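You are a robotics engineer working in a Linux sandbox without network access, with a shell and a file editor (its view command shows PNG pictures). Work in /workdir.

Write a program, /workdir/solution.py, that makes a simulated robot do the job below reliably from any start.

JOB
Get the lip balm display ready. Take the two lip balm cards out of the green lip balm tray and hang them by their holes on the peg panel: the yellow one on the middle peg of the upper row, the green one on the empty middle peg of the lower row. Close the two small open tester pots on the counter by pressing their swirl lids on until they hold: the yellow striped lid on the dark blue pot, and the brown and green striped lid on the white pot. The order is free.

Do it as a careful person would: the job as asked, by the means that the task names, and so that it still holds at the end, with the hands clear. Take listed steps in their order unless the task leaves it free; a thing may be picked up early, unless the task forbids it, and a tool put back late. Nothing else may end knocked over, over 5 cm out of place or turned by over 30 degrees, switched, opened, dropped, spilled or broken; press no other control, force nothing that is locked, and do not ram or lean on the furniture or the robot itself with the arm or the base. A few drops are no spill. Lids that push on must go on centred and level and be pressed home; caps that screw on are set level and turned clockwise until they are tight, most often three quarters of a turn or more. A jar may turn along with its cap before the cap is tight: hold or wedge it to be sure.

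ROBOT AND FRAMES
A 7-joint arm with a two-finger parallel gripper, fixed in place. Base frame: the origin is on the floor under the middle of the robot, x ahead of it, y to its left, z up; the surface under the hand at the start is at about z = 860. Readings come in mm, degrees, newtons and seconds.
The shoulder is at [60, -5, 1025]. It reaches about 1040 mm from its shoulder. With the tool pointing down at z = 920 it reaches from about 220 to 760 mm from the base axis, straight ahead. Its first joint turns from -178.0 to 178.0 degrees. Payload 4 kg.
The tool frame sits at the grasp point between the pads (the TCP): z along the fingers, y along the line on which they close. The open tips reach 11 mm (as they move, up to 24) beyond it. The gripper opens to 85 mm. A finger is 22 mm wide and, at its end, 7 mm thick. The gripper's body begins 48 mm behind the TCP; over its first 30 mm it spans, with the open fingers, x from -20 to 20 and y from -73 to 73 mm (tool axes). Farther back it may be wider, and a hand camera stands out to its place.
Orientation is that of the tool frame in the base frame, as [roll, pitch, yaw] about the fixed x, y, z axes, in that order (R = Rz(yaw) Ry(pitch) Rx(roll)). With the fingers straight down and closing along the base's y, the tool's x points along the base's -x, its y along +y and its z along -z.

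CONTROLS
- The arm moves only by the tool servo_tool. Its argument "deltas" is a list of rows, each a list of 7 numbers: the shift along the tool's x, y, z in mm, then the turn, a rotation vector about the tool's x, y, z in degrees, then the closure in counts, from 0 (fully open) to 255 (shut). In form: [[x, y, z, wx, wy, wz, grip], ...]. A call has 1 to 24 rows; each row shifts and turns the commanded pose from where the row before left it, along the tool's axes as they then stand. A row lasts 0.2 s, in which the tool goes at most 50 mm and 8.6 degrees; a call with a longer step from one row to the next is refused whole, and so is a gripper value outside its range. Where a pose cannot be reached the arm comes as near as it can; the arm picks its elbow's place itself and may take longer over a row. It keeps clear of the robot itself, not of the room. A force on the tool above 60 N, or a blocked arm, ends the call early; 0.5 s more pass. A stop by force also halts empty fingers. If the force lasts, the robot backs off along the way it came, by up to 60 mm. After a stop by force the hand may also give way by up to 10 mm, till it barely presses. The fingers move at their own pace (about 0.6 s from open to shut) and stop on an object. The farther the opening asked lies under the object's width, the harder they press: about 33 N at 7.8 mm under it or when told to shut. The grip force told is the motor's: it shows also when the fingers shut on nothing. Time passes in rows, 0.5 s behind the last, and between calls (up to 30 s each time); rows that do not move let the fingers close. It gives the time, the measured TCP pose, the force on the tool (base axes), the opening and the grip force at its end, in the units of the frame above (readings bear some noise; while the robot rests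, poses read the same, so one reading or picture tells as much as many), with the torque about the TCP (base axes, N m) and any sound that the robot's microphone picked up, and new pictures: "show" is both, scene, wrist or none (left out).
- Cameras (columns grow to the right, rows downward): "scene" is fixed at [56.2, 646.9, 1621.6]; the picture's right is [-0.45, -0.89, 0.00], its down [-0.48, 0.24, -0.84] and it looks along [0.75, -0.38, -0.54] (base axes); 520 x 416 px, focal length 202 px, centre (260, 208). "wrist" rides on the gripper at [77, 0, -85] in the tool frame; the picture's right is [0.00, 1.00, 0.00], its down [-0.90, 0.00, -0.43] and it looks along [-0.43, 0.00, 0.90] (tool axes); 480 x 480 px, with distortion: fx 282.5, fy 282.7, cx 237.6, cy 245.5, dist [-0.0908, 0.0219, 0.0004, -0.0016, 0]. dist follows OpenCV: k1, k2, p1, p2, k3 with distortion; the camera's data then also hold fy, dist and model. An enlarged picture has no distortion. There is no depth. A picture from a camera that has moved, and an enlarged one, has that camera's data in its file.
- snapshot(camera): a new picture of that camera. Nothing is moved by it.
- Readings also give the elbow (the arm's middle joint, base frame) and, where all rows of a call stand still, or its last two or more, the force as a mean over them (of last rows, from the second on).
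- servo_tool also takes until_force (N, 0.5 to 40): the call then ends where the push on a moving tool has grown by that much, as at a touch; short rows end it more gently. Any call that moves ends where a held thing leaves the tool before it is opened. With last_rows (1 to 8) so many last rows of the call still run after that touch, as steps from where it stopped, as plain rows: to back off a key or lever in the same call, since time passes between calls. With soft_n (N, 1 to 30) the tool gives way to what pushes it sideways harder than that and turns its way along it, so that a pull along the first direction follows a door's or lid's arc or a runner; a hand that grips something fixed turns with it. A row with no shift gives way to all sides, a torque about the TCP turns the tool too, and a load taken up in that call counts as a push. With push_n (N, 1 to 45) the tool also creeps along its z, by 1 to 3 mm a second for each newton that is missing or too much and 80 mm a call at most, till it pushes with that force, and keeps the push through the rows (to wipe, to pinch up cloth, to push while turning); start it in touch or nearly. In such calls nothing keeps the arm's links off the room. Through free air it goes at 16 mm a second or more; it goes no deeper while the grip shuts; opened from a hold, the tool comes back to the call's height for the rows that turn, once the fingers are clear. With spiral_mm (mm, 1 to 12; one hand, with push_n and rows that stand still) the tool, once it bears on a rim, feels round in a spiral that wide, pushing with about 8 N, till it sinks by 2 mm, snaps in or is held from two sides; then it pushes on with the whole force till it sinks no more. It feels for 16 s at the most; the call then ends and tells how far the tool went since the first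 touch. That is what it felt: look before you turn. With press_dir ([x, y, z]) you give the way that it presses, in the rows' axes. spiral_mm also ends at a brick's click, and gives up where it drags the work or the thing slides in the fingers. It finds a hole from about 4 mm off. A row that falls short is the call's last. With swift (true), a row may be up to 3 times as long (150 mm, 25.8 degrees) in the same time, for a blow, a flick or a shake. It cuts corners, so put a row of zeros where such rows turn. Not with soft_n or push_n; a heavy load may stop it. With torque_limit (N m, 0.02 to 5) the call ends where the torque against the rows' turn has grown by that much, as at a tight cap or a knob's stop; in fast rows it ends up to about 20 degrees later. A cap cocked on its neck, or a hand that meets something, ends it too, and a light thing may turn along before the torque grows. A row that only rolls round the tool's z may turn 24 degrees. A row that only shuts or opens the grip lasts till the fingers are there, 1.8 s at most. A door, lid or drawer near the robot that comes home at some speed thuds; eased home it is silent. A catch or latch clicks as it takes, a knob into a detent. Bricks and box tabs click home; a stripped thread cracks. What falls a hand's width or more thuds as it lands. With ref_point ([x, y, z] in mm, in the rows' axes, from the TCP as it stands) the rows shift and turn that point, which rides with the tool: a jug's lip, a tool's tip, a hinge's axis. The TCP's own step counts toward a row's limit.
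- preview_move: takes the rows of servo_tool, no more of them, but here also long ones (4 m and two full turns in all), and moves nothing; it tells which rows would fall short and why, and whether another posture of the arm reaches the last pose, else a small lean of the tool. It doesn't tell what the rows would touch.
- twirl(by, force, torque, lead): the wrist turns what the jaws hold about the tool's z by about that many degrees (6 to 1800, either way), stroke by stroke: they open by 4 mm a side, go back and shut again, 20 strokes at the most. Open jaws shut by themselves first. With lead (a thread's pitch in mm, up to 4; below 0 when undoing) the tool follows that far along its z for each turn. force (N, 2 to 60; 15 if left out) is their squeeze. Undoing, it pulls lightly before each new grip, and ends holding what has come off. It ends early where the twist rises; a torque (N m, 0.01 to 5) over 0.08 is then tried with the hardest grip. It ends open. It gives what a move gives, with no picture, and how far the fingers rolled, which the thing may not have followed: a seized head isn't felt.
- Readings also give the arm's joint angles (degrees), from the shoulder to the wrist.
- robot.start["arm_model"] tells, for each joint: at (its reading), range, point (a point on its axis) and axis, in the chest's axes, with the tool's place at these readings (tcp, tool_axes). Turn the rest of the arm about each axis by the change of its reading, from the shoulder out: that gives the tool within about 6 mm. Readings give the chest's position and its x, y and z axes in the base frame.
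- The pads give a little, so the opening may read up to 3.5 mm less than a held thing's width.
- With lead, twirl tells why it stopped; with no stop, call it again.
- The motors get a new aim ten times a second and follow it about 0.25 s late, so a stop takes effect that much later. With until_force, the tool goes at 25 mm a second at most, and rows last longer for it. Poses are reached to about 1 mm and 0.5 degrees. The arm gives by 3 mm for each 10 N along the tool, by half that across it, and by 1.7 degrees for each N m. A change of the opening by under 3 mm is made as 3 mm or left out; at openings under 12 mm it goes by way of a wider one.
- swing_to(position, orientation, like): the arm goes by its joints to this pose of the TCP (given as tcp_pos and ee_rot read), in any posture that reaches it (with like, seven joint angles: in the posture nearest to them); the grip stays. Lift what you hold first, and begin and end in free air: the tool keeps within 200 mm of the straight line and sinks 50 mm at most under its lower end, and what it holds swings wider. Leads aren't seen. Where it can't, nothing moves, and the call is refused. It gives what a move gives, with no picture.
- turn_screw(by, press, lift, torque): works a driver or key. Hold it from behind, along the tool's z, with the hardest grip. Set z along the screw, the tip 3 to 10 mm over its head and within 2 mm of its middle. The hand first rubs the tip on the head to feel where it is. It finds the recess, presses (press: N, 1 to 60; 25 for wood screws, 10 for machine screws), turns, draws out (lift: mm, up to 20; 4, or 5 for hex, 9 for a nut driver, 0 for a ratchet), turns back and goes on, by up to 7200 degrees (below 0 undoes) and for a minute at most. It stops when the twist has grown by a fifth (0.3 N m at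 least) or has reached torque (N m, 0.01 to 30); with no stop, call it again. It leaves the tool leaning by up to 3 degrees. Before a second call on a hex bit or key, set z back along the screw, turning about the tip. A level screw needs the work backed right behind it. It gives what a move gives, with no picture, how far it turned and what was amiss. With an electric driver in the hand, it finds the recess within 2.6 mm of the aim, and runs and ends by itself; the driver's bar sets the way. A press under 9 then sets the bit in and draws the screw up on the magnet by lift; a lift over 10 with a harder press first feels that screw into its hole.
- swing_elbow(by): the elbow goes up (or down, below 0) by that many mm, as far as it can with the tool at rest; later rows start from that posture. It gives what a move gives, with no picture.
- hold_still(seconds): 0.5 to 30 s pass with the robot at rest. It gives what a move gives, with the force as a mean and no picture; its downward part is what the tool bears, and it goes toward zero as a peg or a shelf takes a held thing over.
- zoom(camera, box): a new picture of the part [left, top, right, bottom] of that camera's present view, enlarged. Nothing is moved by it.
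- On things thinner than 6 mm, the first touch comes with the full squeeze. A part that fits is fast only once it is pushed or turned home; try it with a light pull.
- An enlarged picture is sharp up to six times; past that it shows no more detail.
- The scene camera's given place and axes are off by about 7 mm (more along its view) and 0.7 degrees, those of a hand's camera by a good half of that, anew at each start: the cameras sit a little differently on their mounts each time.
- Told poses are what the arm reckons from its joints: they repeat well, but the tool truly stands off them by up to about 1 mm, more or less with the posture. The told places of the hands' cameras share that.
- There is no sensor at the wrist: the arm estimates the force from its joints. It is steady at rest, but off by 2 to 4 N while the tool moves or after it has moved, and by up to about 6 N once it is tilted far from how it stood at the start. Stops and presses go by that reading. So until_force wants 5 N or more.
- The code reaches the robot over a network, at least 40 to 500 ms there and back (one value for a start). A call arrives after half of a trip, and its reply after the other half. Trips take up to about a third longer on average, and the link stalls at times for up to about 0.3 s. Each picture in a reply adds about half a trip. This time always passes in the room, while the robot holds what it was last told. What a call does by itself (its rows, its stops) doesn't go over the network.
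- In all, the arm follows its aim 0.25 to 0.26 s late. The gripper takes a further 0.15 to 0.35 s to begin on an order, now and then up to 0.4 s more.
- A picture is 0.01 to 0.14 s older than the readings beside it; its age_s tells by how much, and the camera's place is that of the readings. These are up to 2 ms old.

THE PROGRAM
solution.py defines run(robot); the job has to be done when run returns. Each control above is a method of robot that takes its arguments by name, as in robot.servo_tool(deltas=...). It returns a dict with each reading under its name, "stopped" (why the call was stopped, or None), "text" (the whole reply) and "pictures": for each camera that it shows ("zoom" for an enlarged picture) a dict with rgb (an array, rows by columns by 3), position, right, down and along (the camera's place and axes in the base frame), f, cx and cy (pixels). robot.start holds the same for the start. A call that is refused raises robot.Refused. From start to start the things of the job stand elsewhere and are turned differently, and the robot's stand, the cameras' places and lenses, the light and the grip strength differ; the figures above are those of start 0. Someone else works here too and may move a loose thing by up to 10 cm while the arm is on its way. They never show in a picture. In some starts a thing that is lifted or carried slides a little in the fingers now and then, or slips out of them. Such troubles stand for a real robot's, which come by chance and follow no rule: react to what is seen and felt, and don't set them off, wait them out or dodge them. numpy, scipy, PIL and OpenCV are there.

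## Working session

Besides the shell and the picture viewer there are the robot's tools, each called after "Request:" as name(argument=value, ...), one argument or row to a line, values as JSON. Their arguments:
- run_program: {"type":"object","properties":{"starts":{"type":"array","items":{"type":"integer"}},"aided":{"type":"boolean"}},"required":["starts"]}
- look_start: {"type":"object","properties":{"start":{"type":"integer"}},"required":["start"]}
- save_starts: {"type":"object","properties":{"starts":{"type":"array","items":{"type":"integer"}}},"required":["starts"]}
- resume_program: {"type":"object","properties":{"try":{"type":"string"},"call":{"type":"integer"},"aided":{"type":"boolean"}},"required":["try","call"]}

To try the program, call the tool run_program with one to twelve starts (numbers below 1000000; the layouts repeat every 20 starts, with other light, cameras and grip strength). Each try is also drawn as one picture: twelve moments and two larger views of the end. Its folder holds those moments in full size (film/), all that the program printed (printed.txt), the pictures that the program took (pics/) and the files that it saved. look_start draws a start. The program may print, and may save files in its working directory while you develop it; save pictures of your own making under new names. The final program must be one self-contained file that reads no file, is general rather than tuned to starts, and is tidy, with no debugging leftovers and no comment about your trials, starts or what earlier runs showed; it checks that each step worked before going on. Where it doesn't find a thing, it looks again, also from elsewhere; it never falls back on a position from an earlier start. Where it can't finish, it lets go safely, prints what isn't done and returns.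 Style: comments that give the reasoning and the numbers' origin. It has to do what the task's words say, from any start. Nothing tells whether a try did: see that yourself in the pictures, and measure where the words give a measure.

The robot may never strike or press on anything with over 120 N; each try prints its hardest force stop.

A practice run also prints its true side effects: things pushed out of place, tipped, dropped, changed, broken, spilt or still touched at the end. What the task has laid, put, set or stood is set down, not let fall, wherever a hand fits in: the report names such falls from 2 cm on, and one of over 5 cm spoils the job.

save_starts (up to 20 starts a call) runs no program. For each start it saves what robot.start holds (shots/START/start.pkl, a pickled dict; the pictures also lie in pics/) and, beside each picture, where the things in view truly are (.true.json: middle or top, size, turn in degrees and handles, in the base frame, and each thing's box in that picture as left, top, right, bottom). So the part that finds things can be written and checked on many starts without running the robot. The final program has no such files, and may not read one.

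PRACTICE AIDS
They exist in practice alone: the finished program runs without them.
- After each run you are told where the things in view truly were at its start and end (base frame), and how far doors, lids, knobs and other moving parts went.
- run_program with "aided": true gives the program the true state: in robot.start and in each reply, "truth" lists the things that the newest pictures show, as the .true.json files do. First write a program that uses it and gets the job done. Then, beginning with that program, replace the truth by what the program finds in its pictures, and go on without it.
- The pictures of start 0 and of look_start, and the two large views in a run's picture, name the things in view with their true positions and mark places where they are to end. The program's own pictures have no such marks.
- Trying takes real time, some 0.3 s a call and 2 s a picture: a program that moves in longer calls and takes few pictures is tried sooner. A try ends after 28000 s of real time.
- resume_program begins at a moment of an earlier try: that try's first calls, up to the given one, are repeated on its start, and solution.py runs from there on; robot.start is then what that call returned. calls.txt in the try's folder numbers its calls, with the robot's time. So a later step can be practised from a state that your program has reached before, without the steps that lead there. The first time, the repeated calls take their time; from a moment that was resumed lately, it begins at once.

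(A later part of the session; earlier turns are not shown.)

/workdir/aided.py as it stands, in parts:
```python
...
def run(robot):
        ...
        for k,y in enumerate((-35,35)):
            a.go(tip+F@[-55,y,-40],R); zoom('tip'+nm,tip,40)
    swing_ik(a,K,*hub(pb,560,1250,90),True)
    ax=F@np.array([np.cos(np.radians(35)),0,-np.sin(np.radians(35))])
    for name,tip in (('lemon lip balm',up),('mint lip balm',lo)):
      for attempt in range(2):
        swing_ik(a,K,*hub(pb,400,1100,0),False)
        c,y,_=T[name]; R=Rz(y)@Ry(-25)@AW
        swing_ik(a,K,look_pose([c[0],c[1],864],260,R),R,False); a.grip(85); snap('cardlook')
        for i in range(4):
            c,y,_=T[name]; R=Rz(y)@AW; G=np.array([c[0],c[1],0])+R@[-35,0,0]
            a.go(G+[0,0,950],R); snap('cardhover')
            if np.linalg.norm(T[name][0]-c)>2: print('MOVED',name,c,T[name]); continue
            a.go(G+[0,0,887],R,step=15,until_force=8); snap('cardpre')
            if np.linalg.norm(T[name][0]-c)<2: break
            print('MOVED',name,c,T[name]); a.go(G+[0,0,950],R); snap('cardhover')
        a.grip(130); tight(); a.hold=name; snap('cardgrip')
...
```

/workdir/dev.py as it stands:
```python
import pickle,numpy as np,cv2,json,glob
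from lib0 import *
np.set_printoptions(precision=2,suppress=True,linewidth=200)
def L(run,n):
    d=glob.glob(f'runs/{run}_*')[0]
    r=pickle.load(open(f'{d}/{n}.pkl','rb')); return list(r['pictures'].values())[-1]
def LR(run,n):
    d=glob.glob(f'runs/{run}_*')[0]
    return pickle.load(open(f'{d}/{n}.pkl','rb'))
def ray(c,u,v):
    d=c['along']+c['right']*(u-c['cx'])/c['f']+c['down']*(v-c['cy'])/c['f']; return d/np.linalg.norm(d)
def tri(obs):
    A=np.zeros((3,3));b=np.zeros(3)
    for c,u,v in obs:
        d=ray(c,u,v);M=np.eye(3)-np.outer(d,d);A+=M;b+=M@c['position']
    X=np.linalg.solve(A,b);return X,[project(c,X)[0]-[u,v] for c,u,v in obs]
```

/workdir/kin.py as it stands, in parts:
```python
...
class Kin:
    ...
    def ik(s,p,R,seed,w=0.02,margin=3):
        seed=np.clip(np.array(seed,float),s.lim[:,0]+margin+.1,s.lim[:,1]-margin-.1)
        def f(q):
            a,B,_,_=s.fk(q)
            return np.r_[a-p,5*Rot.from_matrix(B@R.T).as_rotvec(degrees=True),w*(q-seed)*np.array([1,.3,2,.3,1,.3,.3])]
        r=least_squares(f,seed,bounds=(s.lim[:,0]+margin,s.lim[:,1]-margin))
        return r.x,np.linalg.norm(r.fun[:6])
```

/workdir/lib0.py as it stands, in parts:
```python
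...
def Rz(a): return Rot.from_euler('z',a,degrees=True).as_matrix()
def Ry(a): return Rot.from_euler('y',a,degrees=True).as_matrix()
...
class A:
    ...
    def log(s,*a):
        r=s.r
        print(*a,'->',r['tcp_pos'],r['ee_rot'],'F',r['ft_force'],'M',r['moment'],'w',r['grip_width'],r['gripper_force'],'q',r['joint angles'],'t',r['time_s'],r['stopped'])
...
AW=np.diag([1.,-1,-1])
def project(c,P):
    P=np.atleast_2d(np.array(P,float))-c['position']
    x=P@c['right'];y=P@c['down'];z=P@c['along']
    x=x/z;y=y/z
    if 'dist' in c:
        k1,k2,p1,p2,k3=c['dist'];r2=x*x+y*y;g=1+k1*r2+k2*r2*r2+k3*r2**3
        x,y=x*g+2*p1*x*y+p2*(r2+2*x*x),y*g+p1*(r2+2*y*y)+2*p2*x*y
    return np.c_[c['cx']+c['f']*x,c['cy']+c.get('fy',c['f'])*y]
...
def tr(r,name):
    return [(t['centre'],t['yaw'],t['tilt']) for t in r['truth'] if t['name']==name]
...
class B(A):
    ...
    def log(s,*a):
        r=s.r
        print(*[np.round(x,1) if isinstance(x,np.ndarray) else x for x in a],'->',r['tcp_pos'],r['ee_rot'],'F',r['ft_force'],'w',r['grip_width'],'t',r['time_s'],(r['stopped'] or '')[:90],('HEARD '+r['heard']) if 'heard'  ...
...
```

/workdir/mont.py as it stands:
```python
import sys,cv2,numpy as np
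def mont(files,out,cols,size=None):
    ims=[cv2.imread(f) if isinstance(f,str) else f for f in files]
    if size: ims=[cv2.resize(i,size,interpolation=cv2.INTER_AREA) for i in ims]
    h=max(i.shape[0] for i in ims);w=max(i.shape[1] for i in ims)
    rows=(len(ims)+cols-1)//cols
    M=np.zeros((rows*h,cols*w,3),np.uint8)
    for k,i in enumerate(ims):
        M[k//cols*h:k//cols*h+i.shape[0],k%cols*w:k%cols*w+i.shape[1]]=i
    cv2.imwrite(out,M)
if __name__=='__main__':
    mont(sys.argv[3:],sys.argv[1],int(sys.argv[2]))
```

Request:
run_program(
  starts=[3,6,20,24,25,27,29,30,31,32],
  aided=true,
)

```text
start 3: the program ran to its end; ended at 224 s after 164 calls; force stops 0; side effects: none; picture: runs/020_start3/film.png
truly, at the start (base frame, mm): lemon lip balm middle [648.0, 337.0, 880.0], turned -89.0 degrees; upper middle peg top [918.0, 160.0, 1360.0], turned -90.0 degrees; mint lip balm middle [648.0, 235.0, 880.0], turned -89.0 degrees; lower middle peg top [895.0, 160.0, 1180.0], turned -90.0 degrees; lemon lip balm tester middle [304.0, 339.0, 866.0], turned -153.0 degrees; mint lip balm tester middle [333.0, 162.0, 866.0], turned 135.0 degrees; price checker switch middle [506.0, -112.0, 899.0], turned to 12.0 degrees (shut -12.0, open 12.0); void key middle [506.0, -190.0, 898.0], slid to -0.0 (shut 0.0, open 3.0); clear key middle [506.0, -250.0, 898.0], slid to -0.0 (shut 0.0, open 3.0); mint swirl lid middle [360.0, 0.0, 873.0], turned -90.0 degrees; lip balm tray middle [648.0, 230.0, 890.0], turned -90.0 degrees; label printer lid middle [698.0, -450.0, 950.0], turned to -0.0 degrees (shut 0.0, open 110.0)
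truly, at the end (base frame, mm): lemon lip balm middle [863.0, 161.0, 1307.0], turned -91.0 degrees; upper middle peg top [918.0, 160.0, 1360.0], turned -90.0 degrees; mint lip balm middle [884.0, 161.0, 1127.0], turned -90.0 degrees; lower middle peg top [895.0, 160.0, 1180.0], turned -90.0 degrees; lemon lip balm tester middle [304.0, 339.0, 866.0], turned -154.0 degrees; mint lip balm tester middle [333.0, 162.0, 866.0], turned 136.0 degrees; mint swirl lid middle [333.0, 162.0, 883.0], turned -90.0 degrees; lemon swirl lid middle [304.0, 339.0, 883.0], turned -90.0 degrees; lip balm tray middle [648.0, 231.0, 890.0], turned -90.0 degrees
truly, parts that move: price checker switch turns from -12 (shut) to 12 (open) degrees: 12 at the start, 12 to 12 on the way, 12 at the end; void key slides from 0 (shut) to 3 (open) mm: -0 at the start, -0 to -0 on the way, -0 at the end; clear key slides from 0 (shut) to 3 (open) mm: -0 at the start, -0 to -0 on the way, -0 at the end; label printer lid turns from 0 (shut) to 110 (open) degrees: -0 at the start, -0 to -0 on the way, -0 at the end; print key slides from 0 (shut) to 3 (open) mm: -0 at the start, -0 to -0 on the way, -0 at the end

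start 6: the program ran to its end; ended at 251 s after 200 calls; force stops 0; side effects: none; picture: runs/020_start6/film.png
truly, at the start (base frame, mm): lemon lip balm middle [504.0, 337.0, 880.0], turned -89.0 degrees; upper middle peg top [918.0, 160.0, 1360.0], turned -90.0 degrees; mint lip balm middle [504.0, 235.0, 880.0], turned -89.0 degrees; lower middle peg top [895.0, 160.0, 1180.0], turned -90.0 degrees; lemon lip balm tester middle [239.0, 363.0, 866.0], turned 146.0 degrees; mint lip balm tester middle [395.0, 139.0, 866.0], turned 71.0 degrees; mint swirl lid middle [360.0, 0.0, 873.0], turned -90.0 degrees; price checker switch middle [506.0, -112.0, 899.0], turned to 12.0 degrees (shut -12.0, open 12.0); void key middle [506.0, -190.0, 898.0], slid to -0.0 (shut 0.0, open 3.0); clear key middle [506.0, -250.0, 898.0], slid to -0.0 (shut 0.0, open 3.0); lip balm tray middle [504.0, 230.0, 890.0], turned -90.0 degrees
truly, at the end (base frame, mm): lemon lip balm middle [856.0, 160.0, 1307.0], turned -90.0 degrees; upper middle peg top [918.0, 160.0, 1360.0], turned -90.0 degrees; mint lip balm middle [886.0, 160.0, 1127.0], turned -90.0 degrees; lower middle peg top [895.0, 160.0, 1180.0], turned -90.0 degrees; lemon lip balm tester middle [236.0, 357.0, 866.0], turned 145.0 degrees; mint lip balm tester middle [394.0, 139.0, 866.0], turned 70.0 degrees; mint swirl lid middle [395.0, 139.0, 884.0], turned -90.0 degrees; lip balm tray middle [504.0, 230.0, 890.0], turned -90.0 degrees; lemon swirl lid middle [236.0, 357.0, 883.0], turned -90.0 degrees; returns bin middle [734.0, 60.0, 902.0], turned -90.0 degrees; second stock chest drawer middle [544.0, 290.0, 608.0], slid to 0.0 (shut 0.0, open 615.0)
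truly, parts that move: price checker switch turns from -12 (shut) to 12 (open) degrees: 12 at the start, 12 to 12 on the way, 12 at the end; void key slides from 0 (shut) to 3 (open) mm: -0 at the start, -0 to -0 on the way, -0 at the end; clear key slides from 0 (shut) to 3 (open) mm: -0 at the start, -0 to -0 on the way, -0 at the end; print key slides from 0 (shut) to 3 (open) mm: -0 at the start, -0 to -0 on the way, -0 at the end; second stock chest drawer slides from 0 (shut) to 615 (open) mm: 0 at the start, 0 to 0 on the way, 0 at the end; third stock chest drawer slides from 0 (shut) to 615 (open) mm: 0 at the start, 0 to 0 on the way, 0 at the end

start 20: the program ran to its end; ended at 196 s after 165 calls; force stops 0; side effects: none; picture: runs/020_start20/film.png
truly, at the start (base frame, mm): lemon lip balm middle [490.0, 385.0, 880.0], turned -89.0 degrees; upper middle peg top [868.0, 160.0, 1360.0], turned -90.0 degrees; mint lip balm middle [490.0, 283.0, 880.0], turned -89.0 degrees; lower middle peg top [845.0, 160.0, 1180.0], turned -90.0 degrees; lemon lip balm tester middle [348.0, 312.0, 866.0], turned -24.0 degrees; mint lip balm tester middle [265.0, 88.0, 866.0], turned -31.0 degrees; price checker switch middle [456.0, -112.0, 899.0], turned to 12.0 degrees (shut -12.0, open 12.0); void key middle [456.0, -190.0, 898.0], slid to -0.0 (shut 0.0, open 3.0); clear key middle [456.0, -250.0, 898.0], slid to -0.0 (shut 0.0, open 3.0); mint swirl lid middle [310.0, 0.0, 873.0], turned -90.0 degrees; returns bin middle [720.0, 108.0, 902.0], turned -90.0 degrees; mint lip balm middle [864.0, -60.0, 1307.0], turned -90.0 degrees; label printer lid middle [648.0, -450.0, 950.0], turned to -0.0 degrees (shut 0.0, open 110.0);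 lip balm tray middle [490.0, 278.0, 890.0], turned -90.0 degrees
truly, at the end (base frame, mm): lemon lip balm middle [837.0, 160.0, 1307.0], turned -90.0 degrees; upper middle peg top [868.0, 160.0, 1360.0], turned -90.0 degrees; mint lip balm middle [837.0, 160.0, 1127.0], turned -90.0 degrees; lower middle peg top [845.0, 160.0, 1180.0], turned -90.0 degrees; mint lip balm tester middle [265.0, 88.0, 866.0], turned -31.0 degrees; mint swirl lid middle [265.0, 88.0, 883.0], turned -67.0 degrees; lemon swirl lid middle [348.0, 310.0, 883.0], turned -90.0 degrees; lip balm tray middle [490.0, 278.0, 890.0], turned -90.0 degrees; top stock chest drawer middle [494.0, 290.0, 744.0], slid to 0.0 (shut 0.0, open 615.0)
truly, parts that move: price checker switch turns from -12 (shut) to 12 (open) degrees: 12 at the start, 12 to 12 on the way, 12 at the end; void key slides from 0 (shut) to 3 (open) mm: -0 at the start, -0 to -0 on the way, -0 at the end; clear key slides from 0 (shut) to 3 (open) mm: -0 at the start, -0 to -0 on the way, -0 at the end; label printer lid turns from 0 (shut) to 110 (open) degrees: -0 at the start, -0 to -0 on the way, -0 at the end; print key slides from 0 (shut) to 3 (open) mm: -0 at the start, -0 to -0 on the way, -0 at the end; top stock chest drawer slides from 0 (shut) to 615 (open) mm: 0 at the start, 0 to 0 on the way, 0 at the end; second stock chest drawer slides from 0 (shut) to 615 (open) mm: 0 at the start, 0 to 0 on the way, 0 at the end; left counter cupboard door turns from 0 (shut) to 108 (open) degrees: 0 at the start, 0 to 0 on the way, 0 at the end

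start 24: the program ran to its end; ended at 242 s after 162 calls; force stops 0; side effects: none; picture: runs/020_start24/film.png
truly, at the start (base frame, mm): lemon lip balm middle [563.0, 287.0, 880.0], turned -89.0 degrees; upper middle peg top [868.0, 110.0, 1360.0], turned -90.0 degrees; mint lip balm middle [563.0, 185.0, 880.0], turned -89.0 degrees; lower middle peg top [845.0, 110.0, 1180.0], turned -90.0 degrees; lemon lip balm tester middle [401.0, 203.0, 866.0], turned 87.0 degrees; mint lip balm tester middle [350.0, 135.0, 866.0], turned 81.0 degrees; price checker switch middle [456.0, -162.0, 899.0], turned to 12.0 degrees (shut -12.0, open 12.0); void key middle [456.0, -240.0, 898.0], slid to -0.0 (shut 0.0, open 3.0); clear key middle [456.0, -300.0, 898.0], slid to -0.0 (shut 0.0, open 3.0); mint swirl lid middle [310.0, -50.0, 873.0], turned -90.0 degrees; lip balm tray middle [563.0, 180.0, 890.0], turned -90.0 degrees; returns bin middle [793.0, 10.0, 902.0], turned -90.0 degrees; mint lip balm middle [864.0, -110.0, 1307.0], turned -90.0 degrees
truly, at the end (base frame, mm): lemon lip balm middle [837.0, 110.0, 1307.0], turned -90.0 degrees; upper middle peg top [868.0, 110.0, 1360.0], turned -90.0 degrees; mint lip balm middle [843.0, 110.0, 1127.0], turned -90.0 degrees; lower middle peg top [845.0, 110.0, 1180.0], turned -90.0 degrees; lemon lip balm tester middle [400.0, 211.0, 866.0], turned 88.0 degrees; mint lip balm tester middle [350.0, 135.0, 866.0], turned 81.0 degrees; lemon swirl lid middle [400.0, 211.0, 883.0], turned -90.0 degrees; mint swirl lid middle [227.0, 4.0, 871.0], turned 126.0 degrees; lip balm tray middle [563.0, 180.0, 890.0], turned -90.0 degrees
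truly, parts that move: price checker switch turns from -12 (shut) to 12 (open) degrees: 12 at the start, 12 to 12 on the way, 12 at the end; void key slides from 0 (shut) to 3 (open) mm: -0 at the start, -0 to -0 on the way, -0 at the end; clear key slides from 0 (shut) to 3 (open) mm: -0 at the start, -0 to -0 on the way, -0 at the end

start 25: the program ran to its end; ended at 250 s after 149 calls; force stops 0; side effects: none; picture: runs/020_start25/film.png
truly, at the start (base frame, mm): lemon lip balm middle [543.0, 387.0, 880.0], turned -89.0 degrees; upper middle peg top [868.0, 210.0, 1360.0], turned -90.0 degrees; mint lip balm middle [543.0, 285.0, 880.0], turned -89.0 degrees; lower middle peg top [845.0, 210.0, 1180.0], turned -90.0 degrees; lemon lip balm tester middle [326.0, 279.0, 866.0], turned 46.0 degrees; mint lip balm tester middle [191.0, 231.0, 866.0], turned -145.0 degrees; price checker switch middle [456.0, -62.0, 899.0], turned to 12.0 degrees (shut -12.0, open 12.0); void key middle [456.0, -140.0, 898.0], slid to -0.0 (shut 0.0, open 3.0); mint swirl lid middle [310.0, 50.0, 873.0], turned -90.0 degrees; clear key middle [456.0, -200.0, 898.0], slid to -0.0 (shut 0.0, open 3.0); lip balm tray middle [543.0, 280.0, 890.0], turned -90.0 degrees
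truly, at the end (base frame, mm): lemon lip balm middle [836.0, 210.0, 1307.0], turned -90.0 degrees; upper middle peg top [868.0, 210.0, 1360.0], turned -90.0 degrees; mint lip balm middle [838.0, 210.0, 1127.0], turned -90.0 degrees; lower middle peg top [845.0, 210.0, 1180.0], turned -90.0 degrees; lemon lip balm tester middle [326.0, 279.0, 866.0], turned 46.0 degrees; mint lip balm tester middle [191.0, 232.0, 866.0], turned -145.0 degrees; mint swirl lid middle [191.0, 232.0, 883.0], turned -41.0 degrees; lemon swirl lid middle [326.0, 279.0, 883.0], turned -90.0 degrees; lip balm tray middle [543.0, 280.0, 890.0], turned -90.0 degrees; top stock chest drawer middle [494.0, 340.0, 744.0], slid to 0.0 (shut 0.0, open 615.0)
truly, parts that move: price checker switch turns from -12 (shut) to 12 (open) degrees: 12 at the start, 12 to 12 on the way, 12 at the end; void key slides from 0 (shut) to 3 (open) mm: -0 at the start, -0 to -0 on the way, -0 at the end; clear key slides from 0 (shut) to 3 (open) mm: -0 at the start, -0 to -0 on the way, -0 at the end; label printer lid turns from 0 (shut) to 110 (open) degrees: -0 at the start, -0 to -0 on the way, -0 at the end; print key slides from 0 (shut) to 3 (open) mm: -0 at the start, -0 to -0 on the way, -0 at the end; top stock chest drawer slides from 0 (shut) to 615 (open) mm: 0 at the start, 0 to 0 on the way, 0 at the end; second stock chest drawer slides from 0 (shut) to 615 (open) mm: 0 at the start, 0 to 0 on the way, 0 at the end; left counter cupboard door turns from 0 (shut) to 108 (open) degrees: 0 at the start, 0 to 0 on the way, 0 at the end

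start 27: the program ran to its end; ended at 283 s after 194 calls; force stops 0; side effects: none; picture: runs/020_start27/film.png
truly, at the start (base frame, mm): lemon lip balm middle [573.0, 337.0, 880.0], turned -89.0 degrees; upper middle peg top [868.0, 160.0, 1360.0], turned -90.0 degrees; mint lip balm middle [573.0, 235.0, 880.0], turned -89.0 degrees; lower middle peg top [845.0, 160.0, 1180.0], turned -90.0 degrees; lemon lip balm tester middle [335.0, 327.0, 866.0], turned 34.0 degrees; mint lip balm tester middle [335.0, 117.0, 866.0], turned 71.0 degrees; price checker switch middle [456.0, -112.0, 899.0], turned to 12.0 degrees (shut -12.0, open 12.0); void key middle [456.0, -190.0, 898.0], slid to -0.0 (shut 0.0, open 3.0); clear key middle [456.0, -250.0, 898.0], slid to -0.0 (shut 0.0, open 3.0); mint swirl lid middle [310.0, 0.0, 873.0], turned -90.0 degrees; mint lip balm middle [864.0, -60.0, 1307.0], turned -90.0 degrees; lip balm tray middle [573.0, 230.0, 890.0], turned -90.0 degrees; returns bin middle [803.0, 60.0, 902.0], turned -90.0 degrees; label printer lid middle [648.0, -450.0, 950.0], turned to -0.0 degrees (shut 0.0, open 110.0); label printer middle [610.0, -450.0, 895.0], turned -90.0 degrees
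truly, at the end (base frame, mm): lemon lip balm middle [807.0, 160.0, 1307.0], turned -91.0 degrees; upper middle peg top [868.0, 160.0, 1360.0], turned -90.0 degrees; mint lip balm middle [703.0, 239.0, 876.0], turned -180.0 degrees; lower middle peg top [845.0, 160.0, 1180.0], turned -90.0 degrees; lemon lip balm tester middle [335.0, 327.0, 866.0], turned 34.0 degrees; mint lip balm tester middle [335.0, 116.0, 866.0], turned 71.0 degrees; mint swirl lid middle [335.0, 116.0, 883.0], turned -90.0 degrees; lemon swirl lid middle [335.0, 327.0, 883.0], turned -90.0 degrees; lip balm tray middle [573.0, 230.0, 890.0], turned -90.0 degrees
truly, parts that move: price checker switch turns from -12 (shut) to 12 (open) degrees: 12 at the start, 12 to 12 on the way, 12 at the end; void key slides from 0 (shut) to 3 (open) mm: -0 at the start, -0 to -0 on the way, -0 at the end; clear key slides from 0 (shut) to 3 (open) mm: -0 at the start, -0 to -0 on the way, -0 at the end; label printer lid turns from 0 (shut) to 110 (open) degrees: -0 at the start, -0 to -0 on the way, -0 at the end; print key slides from 0 (shut) to 3 (open) mm: -0 at the start, -0 to -0 on the way, -0 at the end

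start 29: the program ran to its end; ended at 207 s after 149 calls; force stops 0; side effects: none; picture: runs/020_start29/film.png
truly, at the start (base frame, mm): lemon lip balm middle [428.0, 337.0, 880.0], turned -89.0 degrees; upper middle peg top [868.0, 160.0, 1360.0], turned -90.0 degrees; mint lip balm middle [428.0, 235.0, 880.0], turned -89.0 degrees; lower middle peg top [845.0, 160.0, 1180.0], turned -90.0 degrees; lemon lip balm tester middle [195.0, 351.0, 866.0], turned -13.0 degrees; mint lip balm tester middle [313.0, 115.0, 866.0], turned 26.0 degrees; price checker switch middle [456.0, -112.0, 899.0], turned to 12.0 degrees (shut -12.0, open 12.0); mint swirl lid middle [310.0, 0.0, 873.0], turned -90.0 degrees; void key middle [456.0, -190.0, 898.0], slid to -0.0 (shut 0.0, open 3.0); clear key middle [456.0, -250.0, 898.0], slid to -0.0 (shut 0.0, open 3.0); lip balm tray middle [428.0, 230.0, 890.0], turned -90.0 degrees; returns bin middle [658.0, 60.0, 902.0], turned -90.0 degrees
truly, at the end (base frame, mm): lemon lip balm middle [838.0, 160.0, 1307.0], turned -90.0 degrees; upper middle peg top [868.0, 160.0, 1360.0], turned -90.0 degrees; mint lip balm middle [835.0, 160.0, 1127.0], turned -90.0 degrees; lower middle peg top [845.0, 160.0, 1180.0], turned -90.0 degrees; mint lip balm tester middle [310.0, 118.0, 866.0], turned 32.0 degrees; mint swirl lid middle [310.0, 118.0, 883.0], turned -60.0 degrees; lip balm tray middle [428.0, 230.0, 890.0], turned -90.0 degrees; price checker switch middle [456.0, -112.0, 899.0], turned to 12.0 degrees (shut -12.0, open 12.0); lemon swirl lid middle [195.0, 350.0, 883.0], turned -90.0 degrees; void key middle [456.0, -190.0, 898.0], slid to -0.0 (shut 0.0, open 3.0); top stock chest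 drawer middle [494.0, 290.0, 744.0], slid to 0.0 (shut 0.0, open 615.0); returns bin middle [658.0, 60.0, 902.0], turned -90.0 degrees; clear key middle [456.0, -250.0, 898.0], slid to -0.0 (shut 0.0, open 3.0)
truly, parts that move: price checker switch turns from -12 (shut) to 12 (open) degrees: 12 at the start, 12 to 12 on the way, 12 at the end; void key slides from 0 (shut) to 3 (open) mm: -0 at the start, -0 to -0 on the way, -0 at the end; clear key slides from 0 (shut) to 3 (open) mm: -0 at the start, -0 to -0 on the way, -0 at the end; print key slides from 0 (shut) to 3 (open) mm: -0 at the start, -0 to -0 on the way, -0 at the end; label printer lid turns from 0 (shut) to 110 (open) degrees: -0 at the start, -0 to -0 on the way, -0 at the end; top stock chest drawer slides from 0 (shut) to 615 (open) mm: 0 at the start, 0 to 0 on the way, 0 at the end; second stock chest drawer slides from 0 (shut) to 615 (open) mm: 0 at the start, 0 to 0 on the way, 0 at the end; third stock chest drawer slides from 0 (shut) to 615 (open) mm: 0 at the start, 0 to 0 on the way, 0 at the end

start 30: the program ran to its end; ended at 189 s after 146 calls; force stops 0; side effects: none; picture: runs/020_start30/film.png
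truly, at the start (base frame, mm): lemon lip balm middle [434.0, 337.0, 880.0], turned -89.0 degrees; upper middle peg top [868.0, 160.0, 1360.0], turned -90.0 degrees; mint lip balm middle [434.0, 235.0, 880.0], turned -89.0 degrees; lower middle peg top [845.0, 160.0, 1180.0], turned -90.0 degrees; lemon lip balm tester middle [216.0, 285.0, 866.0], turned -167.0 degrees; mint lip balm tester middle [220.0, 167.0, 866.0], turned -5.0 degrees; price checker switch middle [456.0, -112.0, 899.0], turned to 12.0 degrees (shut -12.0, open 12.0); mint swirl lid middle [310.0, 0.0, 873.0], turned -90.0 degrees; void key middle [456.0, -190.0, 898.0], slid to -0.0 (shut 0.0, open 3.0); clear key middle [456.0, -250.0, 898.0], slid to -0.0 (shut 0.0, open 3.0); lip balm tray middle [434.0, 230.0, 890.0], turned -90.0 degrees; returns bin middle [664.0, 60.0, 902.0], turned -90.0 degrees
truly, at the end (base frame, mm): lemon lip balm middle [836.0, 160.0, 1307.0], turned -90.0 degrees; upper middle peg top [868.0, 160.0, 1360.0], turned -90.0 degrees; mint lip balm middle [838.0, 160.0, 1127.0], turned -90.0 degrees; lower middle peg top [845.0, 160.0, 1180.0], turned -90.0 degrees; lemon lip balm tester middle [217.0, 285.0, 866.0], turned -167.0 degrees; mint lip balm tester middle [220.0, 167.0, 866.0], turned -5.0 degrees; mint swirl lid middle [220.0, 167.0, 883.0], turned -44.0 degrees; lemon swirl lid middle [217.0, 285.0, 883.0], turned -90.0 degrees; lip balm tray middle [434.0, 230.0, 890.0], turned -90.0 degrees; price checker switch middle [456.0, -112.0, 899.0], turned to 12.0 degrees (shut -12.0, open 12.0); void key middle [456.0, -190.0, 898.0], slid to -0.0 (shut 0.0, open 3.0)
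truly, parts that move: price checker switch turns from -12 (shut) to 12 (open) degrees: 12 at the start, 12 to 12 on the way, 12 at the end; void key slides from 0 (shut) to 3 (open) mm: -0 at the start, -0 to -0 on the way, -0 at the end; clear key slides from 0 (shut) to 3 (open) mm: -0 at the start, -0 to -0 on the way, -0 at the end; label printer lid turns from 0 (shut) to 110 (open) degrees: -0 at the start, -0 to -0 on the way, -0 at the end; print key slides from 0 (shut) to 3 (open) mm: -0 at the start, -0 to -0 on the way, -0 at the end

start 31: the program ran to its end; ended at 167 s after 147 calls; force stops 0; side effects: none; picture: runs/020_start31/film.png
truly, at the start (base frame, mm): lemon lip balm middle [527.0, 387.0, 880.0], turned -89.0 degrees; upper middle peg top [868.0, 210.0, 1360.0], turned -90.0 degrees; mint lip balm middle [527.0, 285.0, 880.0], turned -89.0 degrees; lower middle peg top [845.0, 210.0, 1180.0], turned -90.0 degrees; lemon lip balm tester middle [383.0, 398.0, 866.0], turned 70.0 degrees; mint lip balm tester middle [399.0, 114.0, 866.0], turned 42.0 degrees; price checker switch middle [456.0, -62.0, 899.0], turned to 12.0 degrees (shut -12.0, open 12.0); void key middle [456.0, -140.0, 898.0], slid to -0.0 (shut 0.0, open 3.0); mint swirl lid middle [310.0, 50.0, 873.0], turned -90.0 degrees; clear key middle [456.0, -200.0, 898.0], slid to -0.0 (shut 0.0, open 3.0); lip balm tray middle [527.0, 280.0, 890.0], turned -90.0 degrees
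truly, at the end (base frame, mm): lemon lip balm middle [836.0, 210.0, 1307.0], turned -90.0 degrees; upper middle peg top [868.0, 210.0, 1360.0], turned -90.0 degrees; mint lip balm middle [838.0, 210.0, 1127.0], turned -90.0 degrees; lower middle peg top [845.0, 210.0, 1180.0], turned -90.0 degrees; mint lip balm tester middle [399.0, 114.0, 866.0], turned 42.0 degrees; mint swirl lid middle [399.0, 114.0, 883.0], turned -101.0 degrees; lip balm tray middle [527.0, 280.0, 890.0], turned -90.0 degrees; lemon swirl lid middle [383.0, 398.0, 883.0], turned -90.0 degrees; top stock chest drawer middle [494.0, 340.0, 744.0], slid to 0.0 (shut 0.0, open 615.0); returns bin middle [757.0, 110.0, 902.0], turned -90.0 degrees
truly, parts that move: price checker switch turns from -12 (shut) to 12 (open) degrees: 12 at the start, 12 to 12 on the way, 12 at the end; void key slides from 0 (shut) to 3 (open) mm: -0 at the start, -0 to -0 on the way, -0 at the end; clear key slides from 0 (shut) to 3 (open) mm: -0 at the start, -0 to -0 on the way, -0 at the end; label printer lid turns from 0 (shut) to 110 (open) degrees: -0 at the start, -0 to -0 on the way, -0 at the end; print key slides from 0 (shut) to 3 (open) mm: -0 at the start, -0 to -0 on the way, -0 at the end; top stock chest drawer slides from 0 (shut) to 615 (open) mm: 0 at the start, 0 to 0 on the way, 0 at the end; second stock chest drawer slides from 0 (shut) to 615 (open) mm: 0 at the start, 0 to 0 on the way, 0 at the end; third stock chest drawer slides from 0 (shut) to 615 (open) mm: 0 at the start, 0 to 0 on the way, 0 at the end

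start 32: the program ran to its end; ended at 293 s after 248 calls; force stops 0; side effects: none; picture: runs/020_start32/film.png
truly, at the start (base frame, mm): lemon lip balm middle [549.0, -72.0, 880.0], turned -134.0 degrees; upper middle peg top [727.0, -501.0, 1360.0], turned -135.0 degrees; mint lip balm middle [477.0, -144.0, 880.0], turned -134.0 degrees; lower middle peg top [711.0, -484.0, 1180.0], turned -135.0 degrees; lemon lip balm tester middle [320.0, -3.0, 866.0], turned 19.0 degrees; mint lip balm tester middle [294.0, -71.0, 866.0], turned 55.0 degrees; lemon swirl lid middle [488.0, 49.0, 873.0], turned -135.0 degrees; lip balm tray middle [473.0, -148.0, 890.0], turned -135.0 degrees; mint swirl lid middle [219.0, -219.0, 873.0], turned -135.0 degrees
truly, at the end (base frame, mm): lemon lip balm middle [690.0, -463.0, 1307.0], turned -135.0 degrees; upper middle peg top [727.0, -501.0, 1360.0], turned -135.0 degrees; mint lip balm middle [706.0, -479.0, 1127.0], turned -135.0 degrees; lower middle peg top [711.0, -484.0, 1180.0], turned -135.0 degrees; lemon lip balm tester middle [320.0, -3.0, 866.0], turned 19.0 degrees; mint lip balm tester middle [288.0, -69.0, 866.0], turned 54.0 degrees; mint swirl lid middle [318.0, -41.0, 871.0], turned 123.0 degrees; lemon swirl lid middle [320.0, -3.0, 883.0], turned -91.0 degrees; lip balm tray middle [474.0, -148.0, 890.0], turned -135.0 degrees; top stock chest drawer middle [554.0, -144.0, 744.0], slid to 0.0 (shut 0.0, open 615.0); returns bin middle [515.0, -431.0, 902.0], turned -135.0 degrees
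truly, parts that move: price checker switch turns from -12 (shut) to 12 (open) degrees: 12 at the start, 12 to 12 on the way, 12 at the end; void key slides from 0 (shut) to 3 (open) mm: -0 at the start, -0 to -0 on the way, -0 at the end; top stock chest drawer slides from 0 (shut) to 615 (open) mm: 0 at the start, 0 to 0 on the way, 0 at the end; second stock chest drawer slides from 0 (shut) to 615 (open) mm: 0 at the start, 0 to 0 on the way, 0 at the end; third stock chest drawer slides from 0 (shut) to 615 (open) mm: 0 at the start, 0 to 0 on the way, 0 at the end; left counter cupboard door turns from 0 (shut) to 108 (open) degrees: 0 at the start, 0 to 0 on the way, 0 at the end
```

```bash
cd /workdir; cat > st.py <<'E'
import sys,re,glob
for d in sys.argv[1:]:
    out=[];last=None
    for l in open(d+'/log.txt'):
        if l.startswith('INHAND'):
            m=re.match(r'INHAND (\S+) (\S+) \[(.*)\] (\S+) (\S+) (\S+) (\S+)',l); v=[float(x) for x in m[3].split()]
            if m[1] in('cardgrip','lidgrip'): last=v; t0=float(m[2]); out.append(f'\n  {m[1][:4]} F{m[7]}'); continue
            if last and max(abs(a-b) for a,b in zip(v,last))>1.9 and m[1] not in ('potpull',):
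                out.append(f'{m[1]}+{float(m[2])-t0:.0f}s:{[round(x) for x in v]}t{m[5]}w{m[6]}F{m[7]}'); last=v if max(abs(x) for x in v)<60 else None
        elif 'left the tool' in l and l.startswith(('go','swing')): out.append('LEFT@z'+re.search(r'-> \[(.*?)\]',l)[1].split(',')[2]+f"+{float(re.search(r' t ([0-9.]+)',l)[1])-t0:.0f}s")
        elif l.startswith('TIGHT'): out.append('T'+l.split()[2])
        elif l.startswith('TAP'): out.append('.')
        elif l.startswith('MOVED'): out.append('MOVED')
        elif l.startswith('PRESS'): out.append(l.strip()[6:].replace(' ',''))
        elif l.startswith('LOST (') : out.append('tilt'+l.strip().split(',')[-1])
    print(d[-8:],' '.join(out))
E
python3 st.py runs/020_start{3,6,20,24,25,27,29,30,31,32}
```

```text
0_start3 
  card F18.6 cardhub+7s:[36, 0, 10]t2w45.1F13.4 cardon+23s:[32, 0, 3]t113w45.1F12.5 
  card F19.0 
  lidg F31.8 . snap[-1.8,-3.7,23.4][0.41.9.2] 
  lidg F31.3 . . . . . . . snap[-0.4,-1.1,11.1][1.2-0.99.4]
0_start6 T15.2 
  card F15.2 LEFT@z 960.6+2s cardlift+2s:[35, 1, 81]t0w37.2F0.1 tilt 0) tilt 0) T15.6 
  card F15.6 cardhub+6s:[38, 0, 8]t3w44.3F12.0 T12.7 cardon+22s:[34, 1, -3]t118w42.8F12.7 T15.2 
  card F15.2 LEFT@z 960.0+2s cardlift+2s:[36, 0, 80]t0w38.9F0.0 tilt 0) tilt 0) T12.8 
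  card F12.8 
  lidg F21.1 . . . snap[-0.7,-3.5,16.3][1.32.32.9] potpressed+24s:[1, 0, 6]t0w32.3F20.4 
  lidg F20.5 pothover+5s:[0, 0, 10]t0w32.3F20.7 . None[-7.1,-4.7,50.2][1.90.8-2.5] potpressed+23s:[-1, 0, 0]t0w31.9F21.3
_start20 T16.1 
  card F16.1 T14.6 
  card F14.6 
  lidg F27.0 . snap[-2.4,-3.1,22.2][0.51.9.2] 
  lidg F26.6 . . . . . . snap[-3.1,-1.2,28.5][0.3-0.99.]
_start24 
  card F16.2 T22.1 cardhub+8s:[38, 0, 10]t1w45.1F22.1 
  card F14.7 cardlift+3s:[36, 1, 10]t4w46.2F17.2 cardon+23s:[34, 0, 8]t89w46.2F16.9 
  lidg F40.9 . . . snap[-5.9,-0.9,23.9][1.61.59.1] 
  lidg F41.0 LEFT@z 956.9+5s pothover+7s:[6, 27, 60]t130w0.0F32.6 
  lidg F40.5 LEFT@z 956.4+3s lidlift+3s:[-129, 63, 85]t131w0.0F30.0
_start25 T18.5 
  card F18.5 
  card F12.4 T18.7 
  lidg F25.0 . snap[-1.8,-1.7,17.4][0.30.79.4] 
  lidg F25.5 . snap[-0.8,-3.3,29.5][0.41.310.]
_start27 
  card F13.6 LEFT@z 1100.9+8s cardhub+8s:[10, 8, 201]t24w40.9F0.0 tilt 24) tilt 24) T14.8 
  card F14.8 T19.0 
  card F16.4 LEFT@z 1082.2+14s cardfront+14s:[-210, -86, -14]t168w42.0F0.1 tilt 168) tilt 168) MOVED MOVED 
  card F0.3 cardlift+2s:[27, -52, 95]t167w42.0F0.0 tilt 167) tilt 167) 
  lidg F42.9 . snap[-4.8,-3.1,30.1][0.91.9.9] 
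  lidg F42.5 . snap[-1.6,0.3,28.2][0.80.29.5]
_start29 
  card F12.8 T19.6 
  card F19.6 
  lidg F29.1 . snap[-1.0,-1.3,24.6][0.20.89.6] 
  lidg F28.7 . snap[-3.4,-0.2,29.2][0.70.29.3]
_start30 
  card F18.3 
  card F17.8 
  lidg F38.7 . snap[-1.5,-5.5,27.4][0.90.59.4] 
  lidg F38.6 . snap[-1.4,-1.6,13.7][0.30.29.]
_start31 
  card F16.5 
  card F16.7 
  lidg F43.7 . snap[-0.4,-1.4,15.0][0.60.49.4] 
  lidg F43.6 . snap[-4.4,-1.3,25.4][0.70.10.]
_start32 
  card F14.8 cardlift+2s:[35, 0, 10]t6w46.3F12.0 LEFT@z 1101.0+7s cardhub+7s:[36, 1, 171]t10w40.8F0.1 tilt 10) tilt 10) 
  card F13.3 T23.7 
  card F12.4 
  lidg F27.0 . snap[-2.8,-0.2,22.1][0.70.19.2] 
  lidg F26.5 LEFT@z 956.2+2s lidlift+2s:[-77, 26, 85]t131w0.0F21.6 
  lidg F26.8 . . . . . . . . . . . . . . . . . . . None[-3.1,0.7,43.2][5.6-2.14.2] potpressed+82s:[-1, -5, 6]t130w32.4F26.4
```

```bash
cd /workdir; cat >> dev.py <<'E'
import re,os
def pick(run,pat):
    return [f for f in sorted(glob.glob(f'runs/{run}/*.pkl'),key=lambda f:int(re.match(r'\d*',os.path.basename(f))[0] or 0)) if re.search(pat,os.path.basename(f))]
def load(f):
    r=pickle.load(open(f,'rb')); return r,list(r['pictures'].values())[-1]
def ortho(c,O,ex,ey,w,h,s):
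    gx,gy=np.meshgrid((np.arange(w)-w/2)*s,(np.arange(h)-h/2)*s)
    P=np.array(O,float)+gx[...,None]*ex+gy[...,None]*ey
    uv=project(c,P.reshape(-1,3)).reshape(h,w,2).astype(np.float32)
    return cv2.remap(c['rgb'],uv[...,0],uv[...,1],cv2.INTER_LINEAR)
E
python3 - <<'E'
from dev import *
from mont import mont
ims=[]
for run in ('020_start25','020_start32'):
    for f in pick(run,'survey')[:3]+pick(run,'panel0'):
        ims.append(load(f)[1]['rgb'][:,:,::-1].copy())
mont(ims,'v/a.png',4,(420,420))
E
```

```text
(no output)
```

View /workdir/v/a.png

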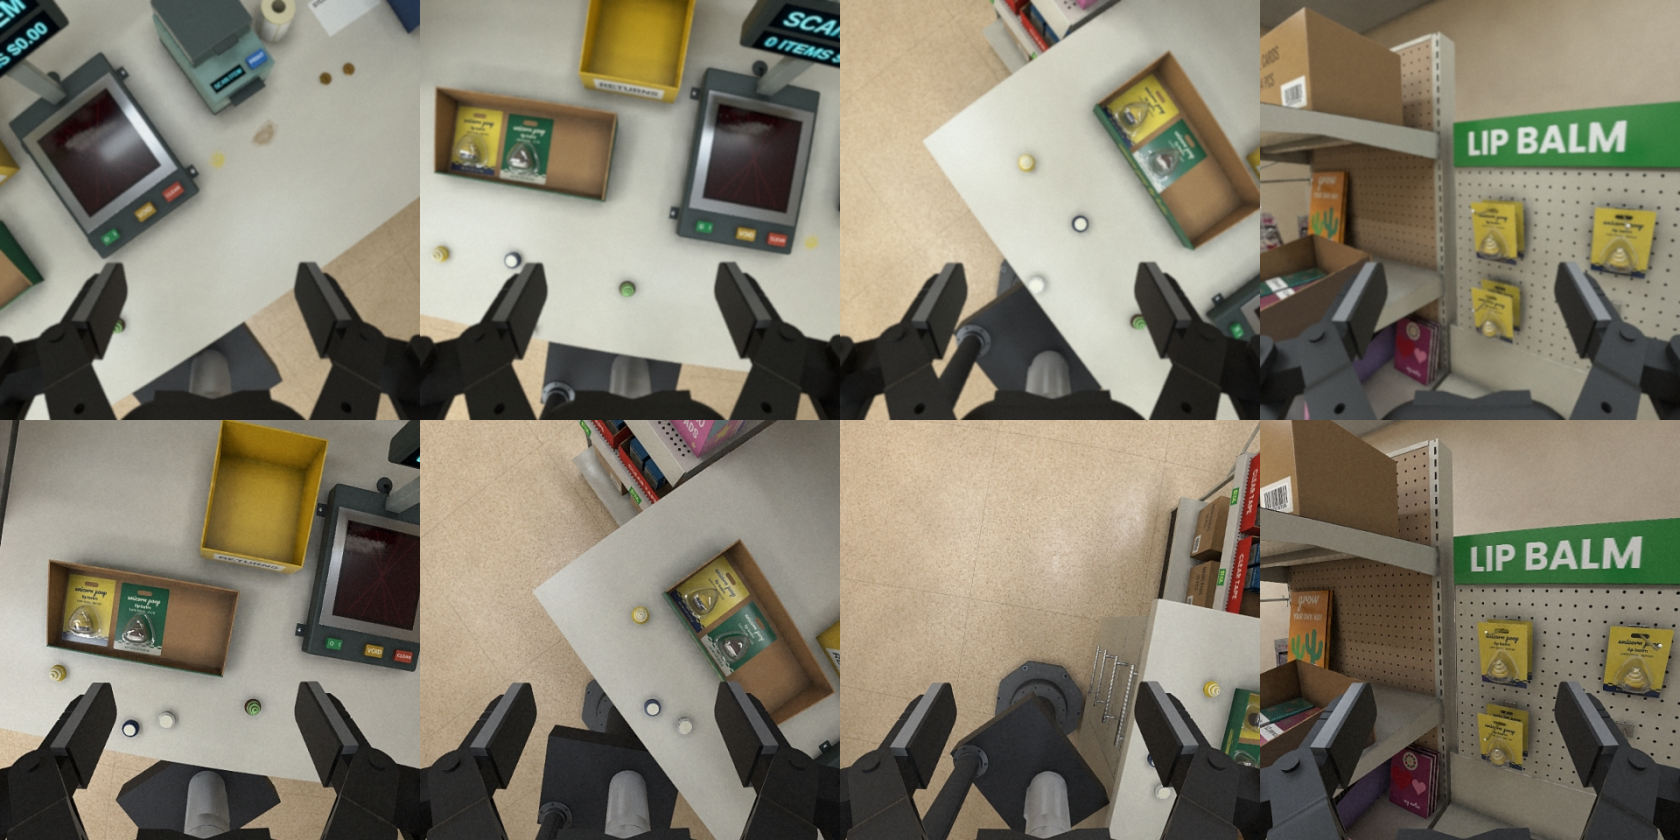

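```bash
cd /workdir; python3 - <<'E'
from dev import *
from mont import mont
ims=[]
def grid(im,s):
    im=im[:,:,::-1].copy();h,w=im.shape[:2]
    for k in range(-70,71,10):
        y=int(h/2-k/s); cv2.line(im,(0,y),(12,y),(0,0,255),1); cv2.putText(im,str(k),(13,y+4),0,.35,(0,0,255),1)
        x=int(w/2+k/s); cv2.line(im,(x,0),(x,10),(0,0,255),1)
    return im
for run,i,nm in (('020_start31',0,'lemon lip balm'),('020_start31',1,'mint lip balm')):
    r,c=load(pick(run,'cardlook')[i]); (C,y,t),=[x for x in tr(r,nm) if x[0][2]<1000]; R=Rz(y+90)
    ims.append(grid(ortho(c,[C[0],C[1],864],-R[:,1],-R[:,0],440,600,.25),.25))
r,c=load(pick('015_start3','cardlook')[-1]); (C,y,t),=[x for x in tr(r,'mint lip balm') if x[0][2]<1000]; R=Rz(y+90); print(C,y,t)
ims.append(grid(ortho(c,[C[0],C[1],896],-R[:,1],-R[:,0],440,600,.25),.25))
r,c=load(pick('020_start31','fingers')[0]); ims.append(c['rgb'][:,:,::-1].copy()); print(r['arm'])
mont(ims,'v/a.png',4)
E
```

```text
[580.0, 150.0, 880.0] -139.0 180
{'tcp_pos': [598.6, 210.3, 1377.4], 'ee_rot': [-0.5, -75.2, -179.4], 'grip_width': 85.0, 'joint angles': [40.0, 5.4, -1.1, 112.2, -48.2, -58.1, 43.1]}
```

View /workdir/v/a.png

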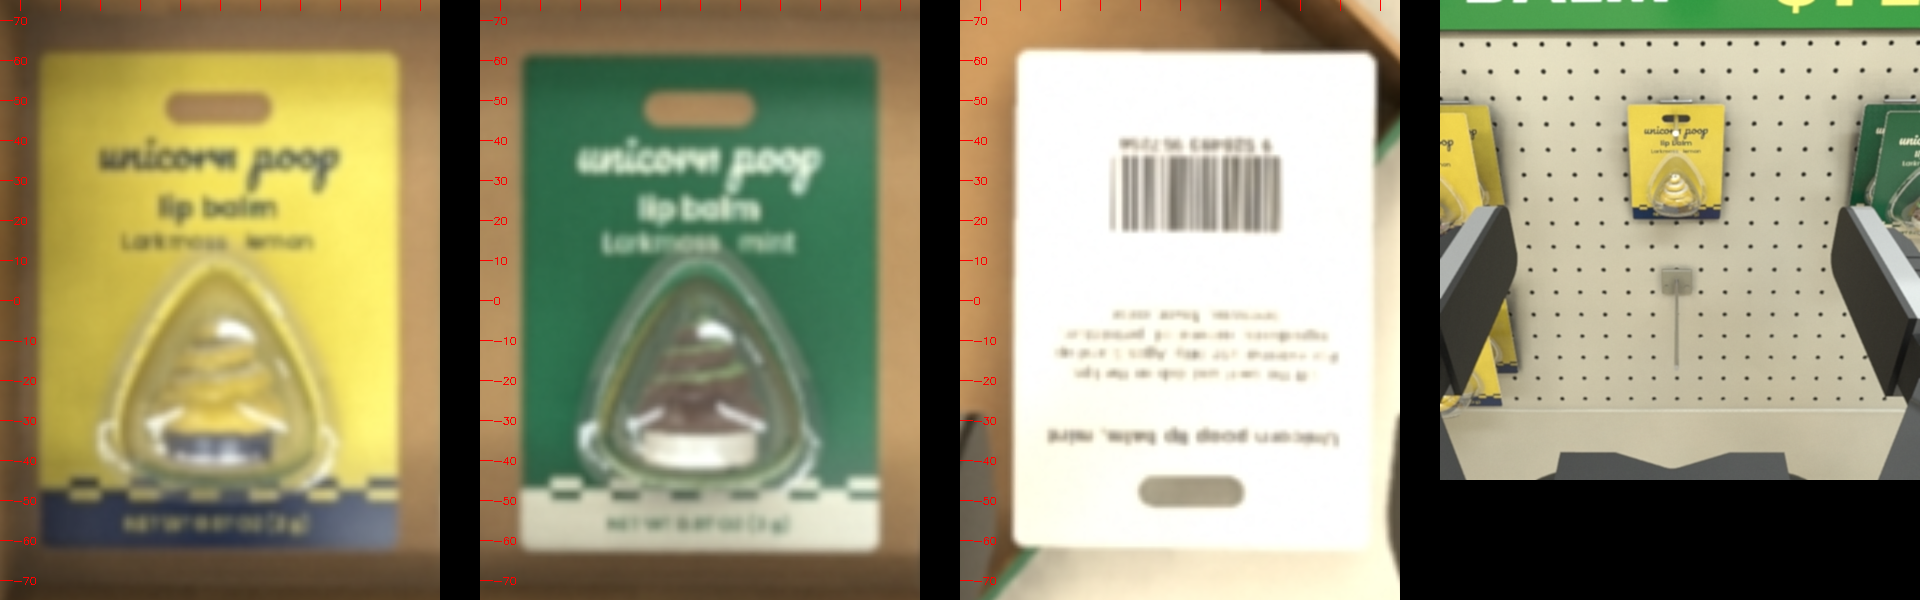

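```bash
cd /workdir; python3 - <<'E'
from dev import *
from kin import Kin
st=pickle.load(open('shots/0/start.pkl','rb')); K=Kin(st)
H=np.array([83.5,0,23.5])
for nm,top,yaw in (('0',(868,160),0),('18',(918,210),0),('4',(868,110),0),('2',(727,-501),-45),('8',(762,-465),-45)):
  F=Rz(yaw)
  for z in (1367.4,1187.4):
    tip=np.r_[top,z]-F@[69.5,0,0]; out=[]
    for pitch in (35,45,55,65,75):
        R=F@Ry(-pitch)@AW; p=tip+F@[20,0,-7]-R@H; b=np.degrees(np.arctan2(p[1],p[0]-60))
        q,e=K.ik(p,R,[b,10,0,90,0,40,0]); out.append(f'{pitch}:'+','.join(str(int(round(v))) for v in q[1:])+('!' if e>.3 else ''))
    print(nm,int(z),' | '.join(out))
E
```

```text
0 1367 35:41,58,5,-45,99,-10! | 45:31,2,31,12,75,-17 | 55:22,2,55,19,51,-24 | 65:19,5,71,33,32,-39 | 75:19,8,82,71,19,-78
0 1187 35:30,1,57,11,60,-20 | 45:25,3,74,19,39,-29 | 55:24,8,86,37,21,-48 | 65:25,-1,95,102,19,-111 | 75:29,2,101,-40,-31,29
18 1367 35:45,83,5,-68,93,-13! | 45:45,43,5,-26,86,-15! | 55:34,3,35,19,59,-24 | 65:29,6,55,31,38,-38 | 75:28,12,68,57,22,-66
18 1187 35:42,2,36,11,69,-21 | 45:35,3,57,18,46,-29 | 55:32,8,72,32,28,-45 | 65:33,13,82,76,16,-91 | 75:37,2,88,-54,-28,43
4 1367 35:40,47,5,-37,100,-7! | 45:28,1,36,9,72,-12 | 55:20,2,59,14,48,-18 | 65:17,4,74,26,28,-30 | 75:17,11,85,67,12,-73
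4 1187 35:28,1,61,8,57,-14 | 45:23,2,77,14,37,-21 | 55:22,8,89,29,17,-37 | 65:24,11,99,-59,-11,49 | 75:28,3,104,-28,-29,20
2 1367 35:41,61,5,-51,98,-7! | 45:32,1,29,9,75,-12 | 55:23,2,54,14,50,-18 | 65:19,4,70,25,29,-29 | 75:19,14,81,59,11,-66
2 1187 35:31,1,56,8,59,-14 | 45:26,2,72,14,38,-21 | 55:24,8,85,27,19,-35 | 65:27,31,95,-21,-4,5 | 75:30,3,101,-30,-28,22
8 1367 35:42,69,5,-55,97,-11! | 45:35,2,22,12,79,-16 | 55:25,3,50,19,53,-24 | 65:22,5,67,32,33,-38 | 75:21,10,78,66,18,-73
8 1187 35:33,2,52,10,62,-20 | 45:28,3,69,18,41,-28 | 55:26,8,82,34,22,-46 | 65:28,2,91,97,18,-107 | 75:31,3,98,-42,-29,32
```

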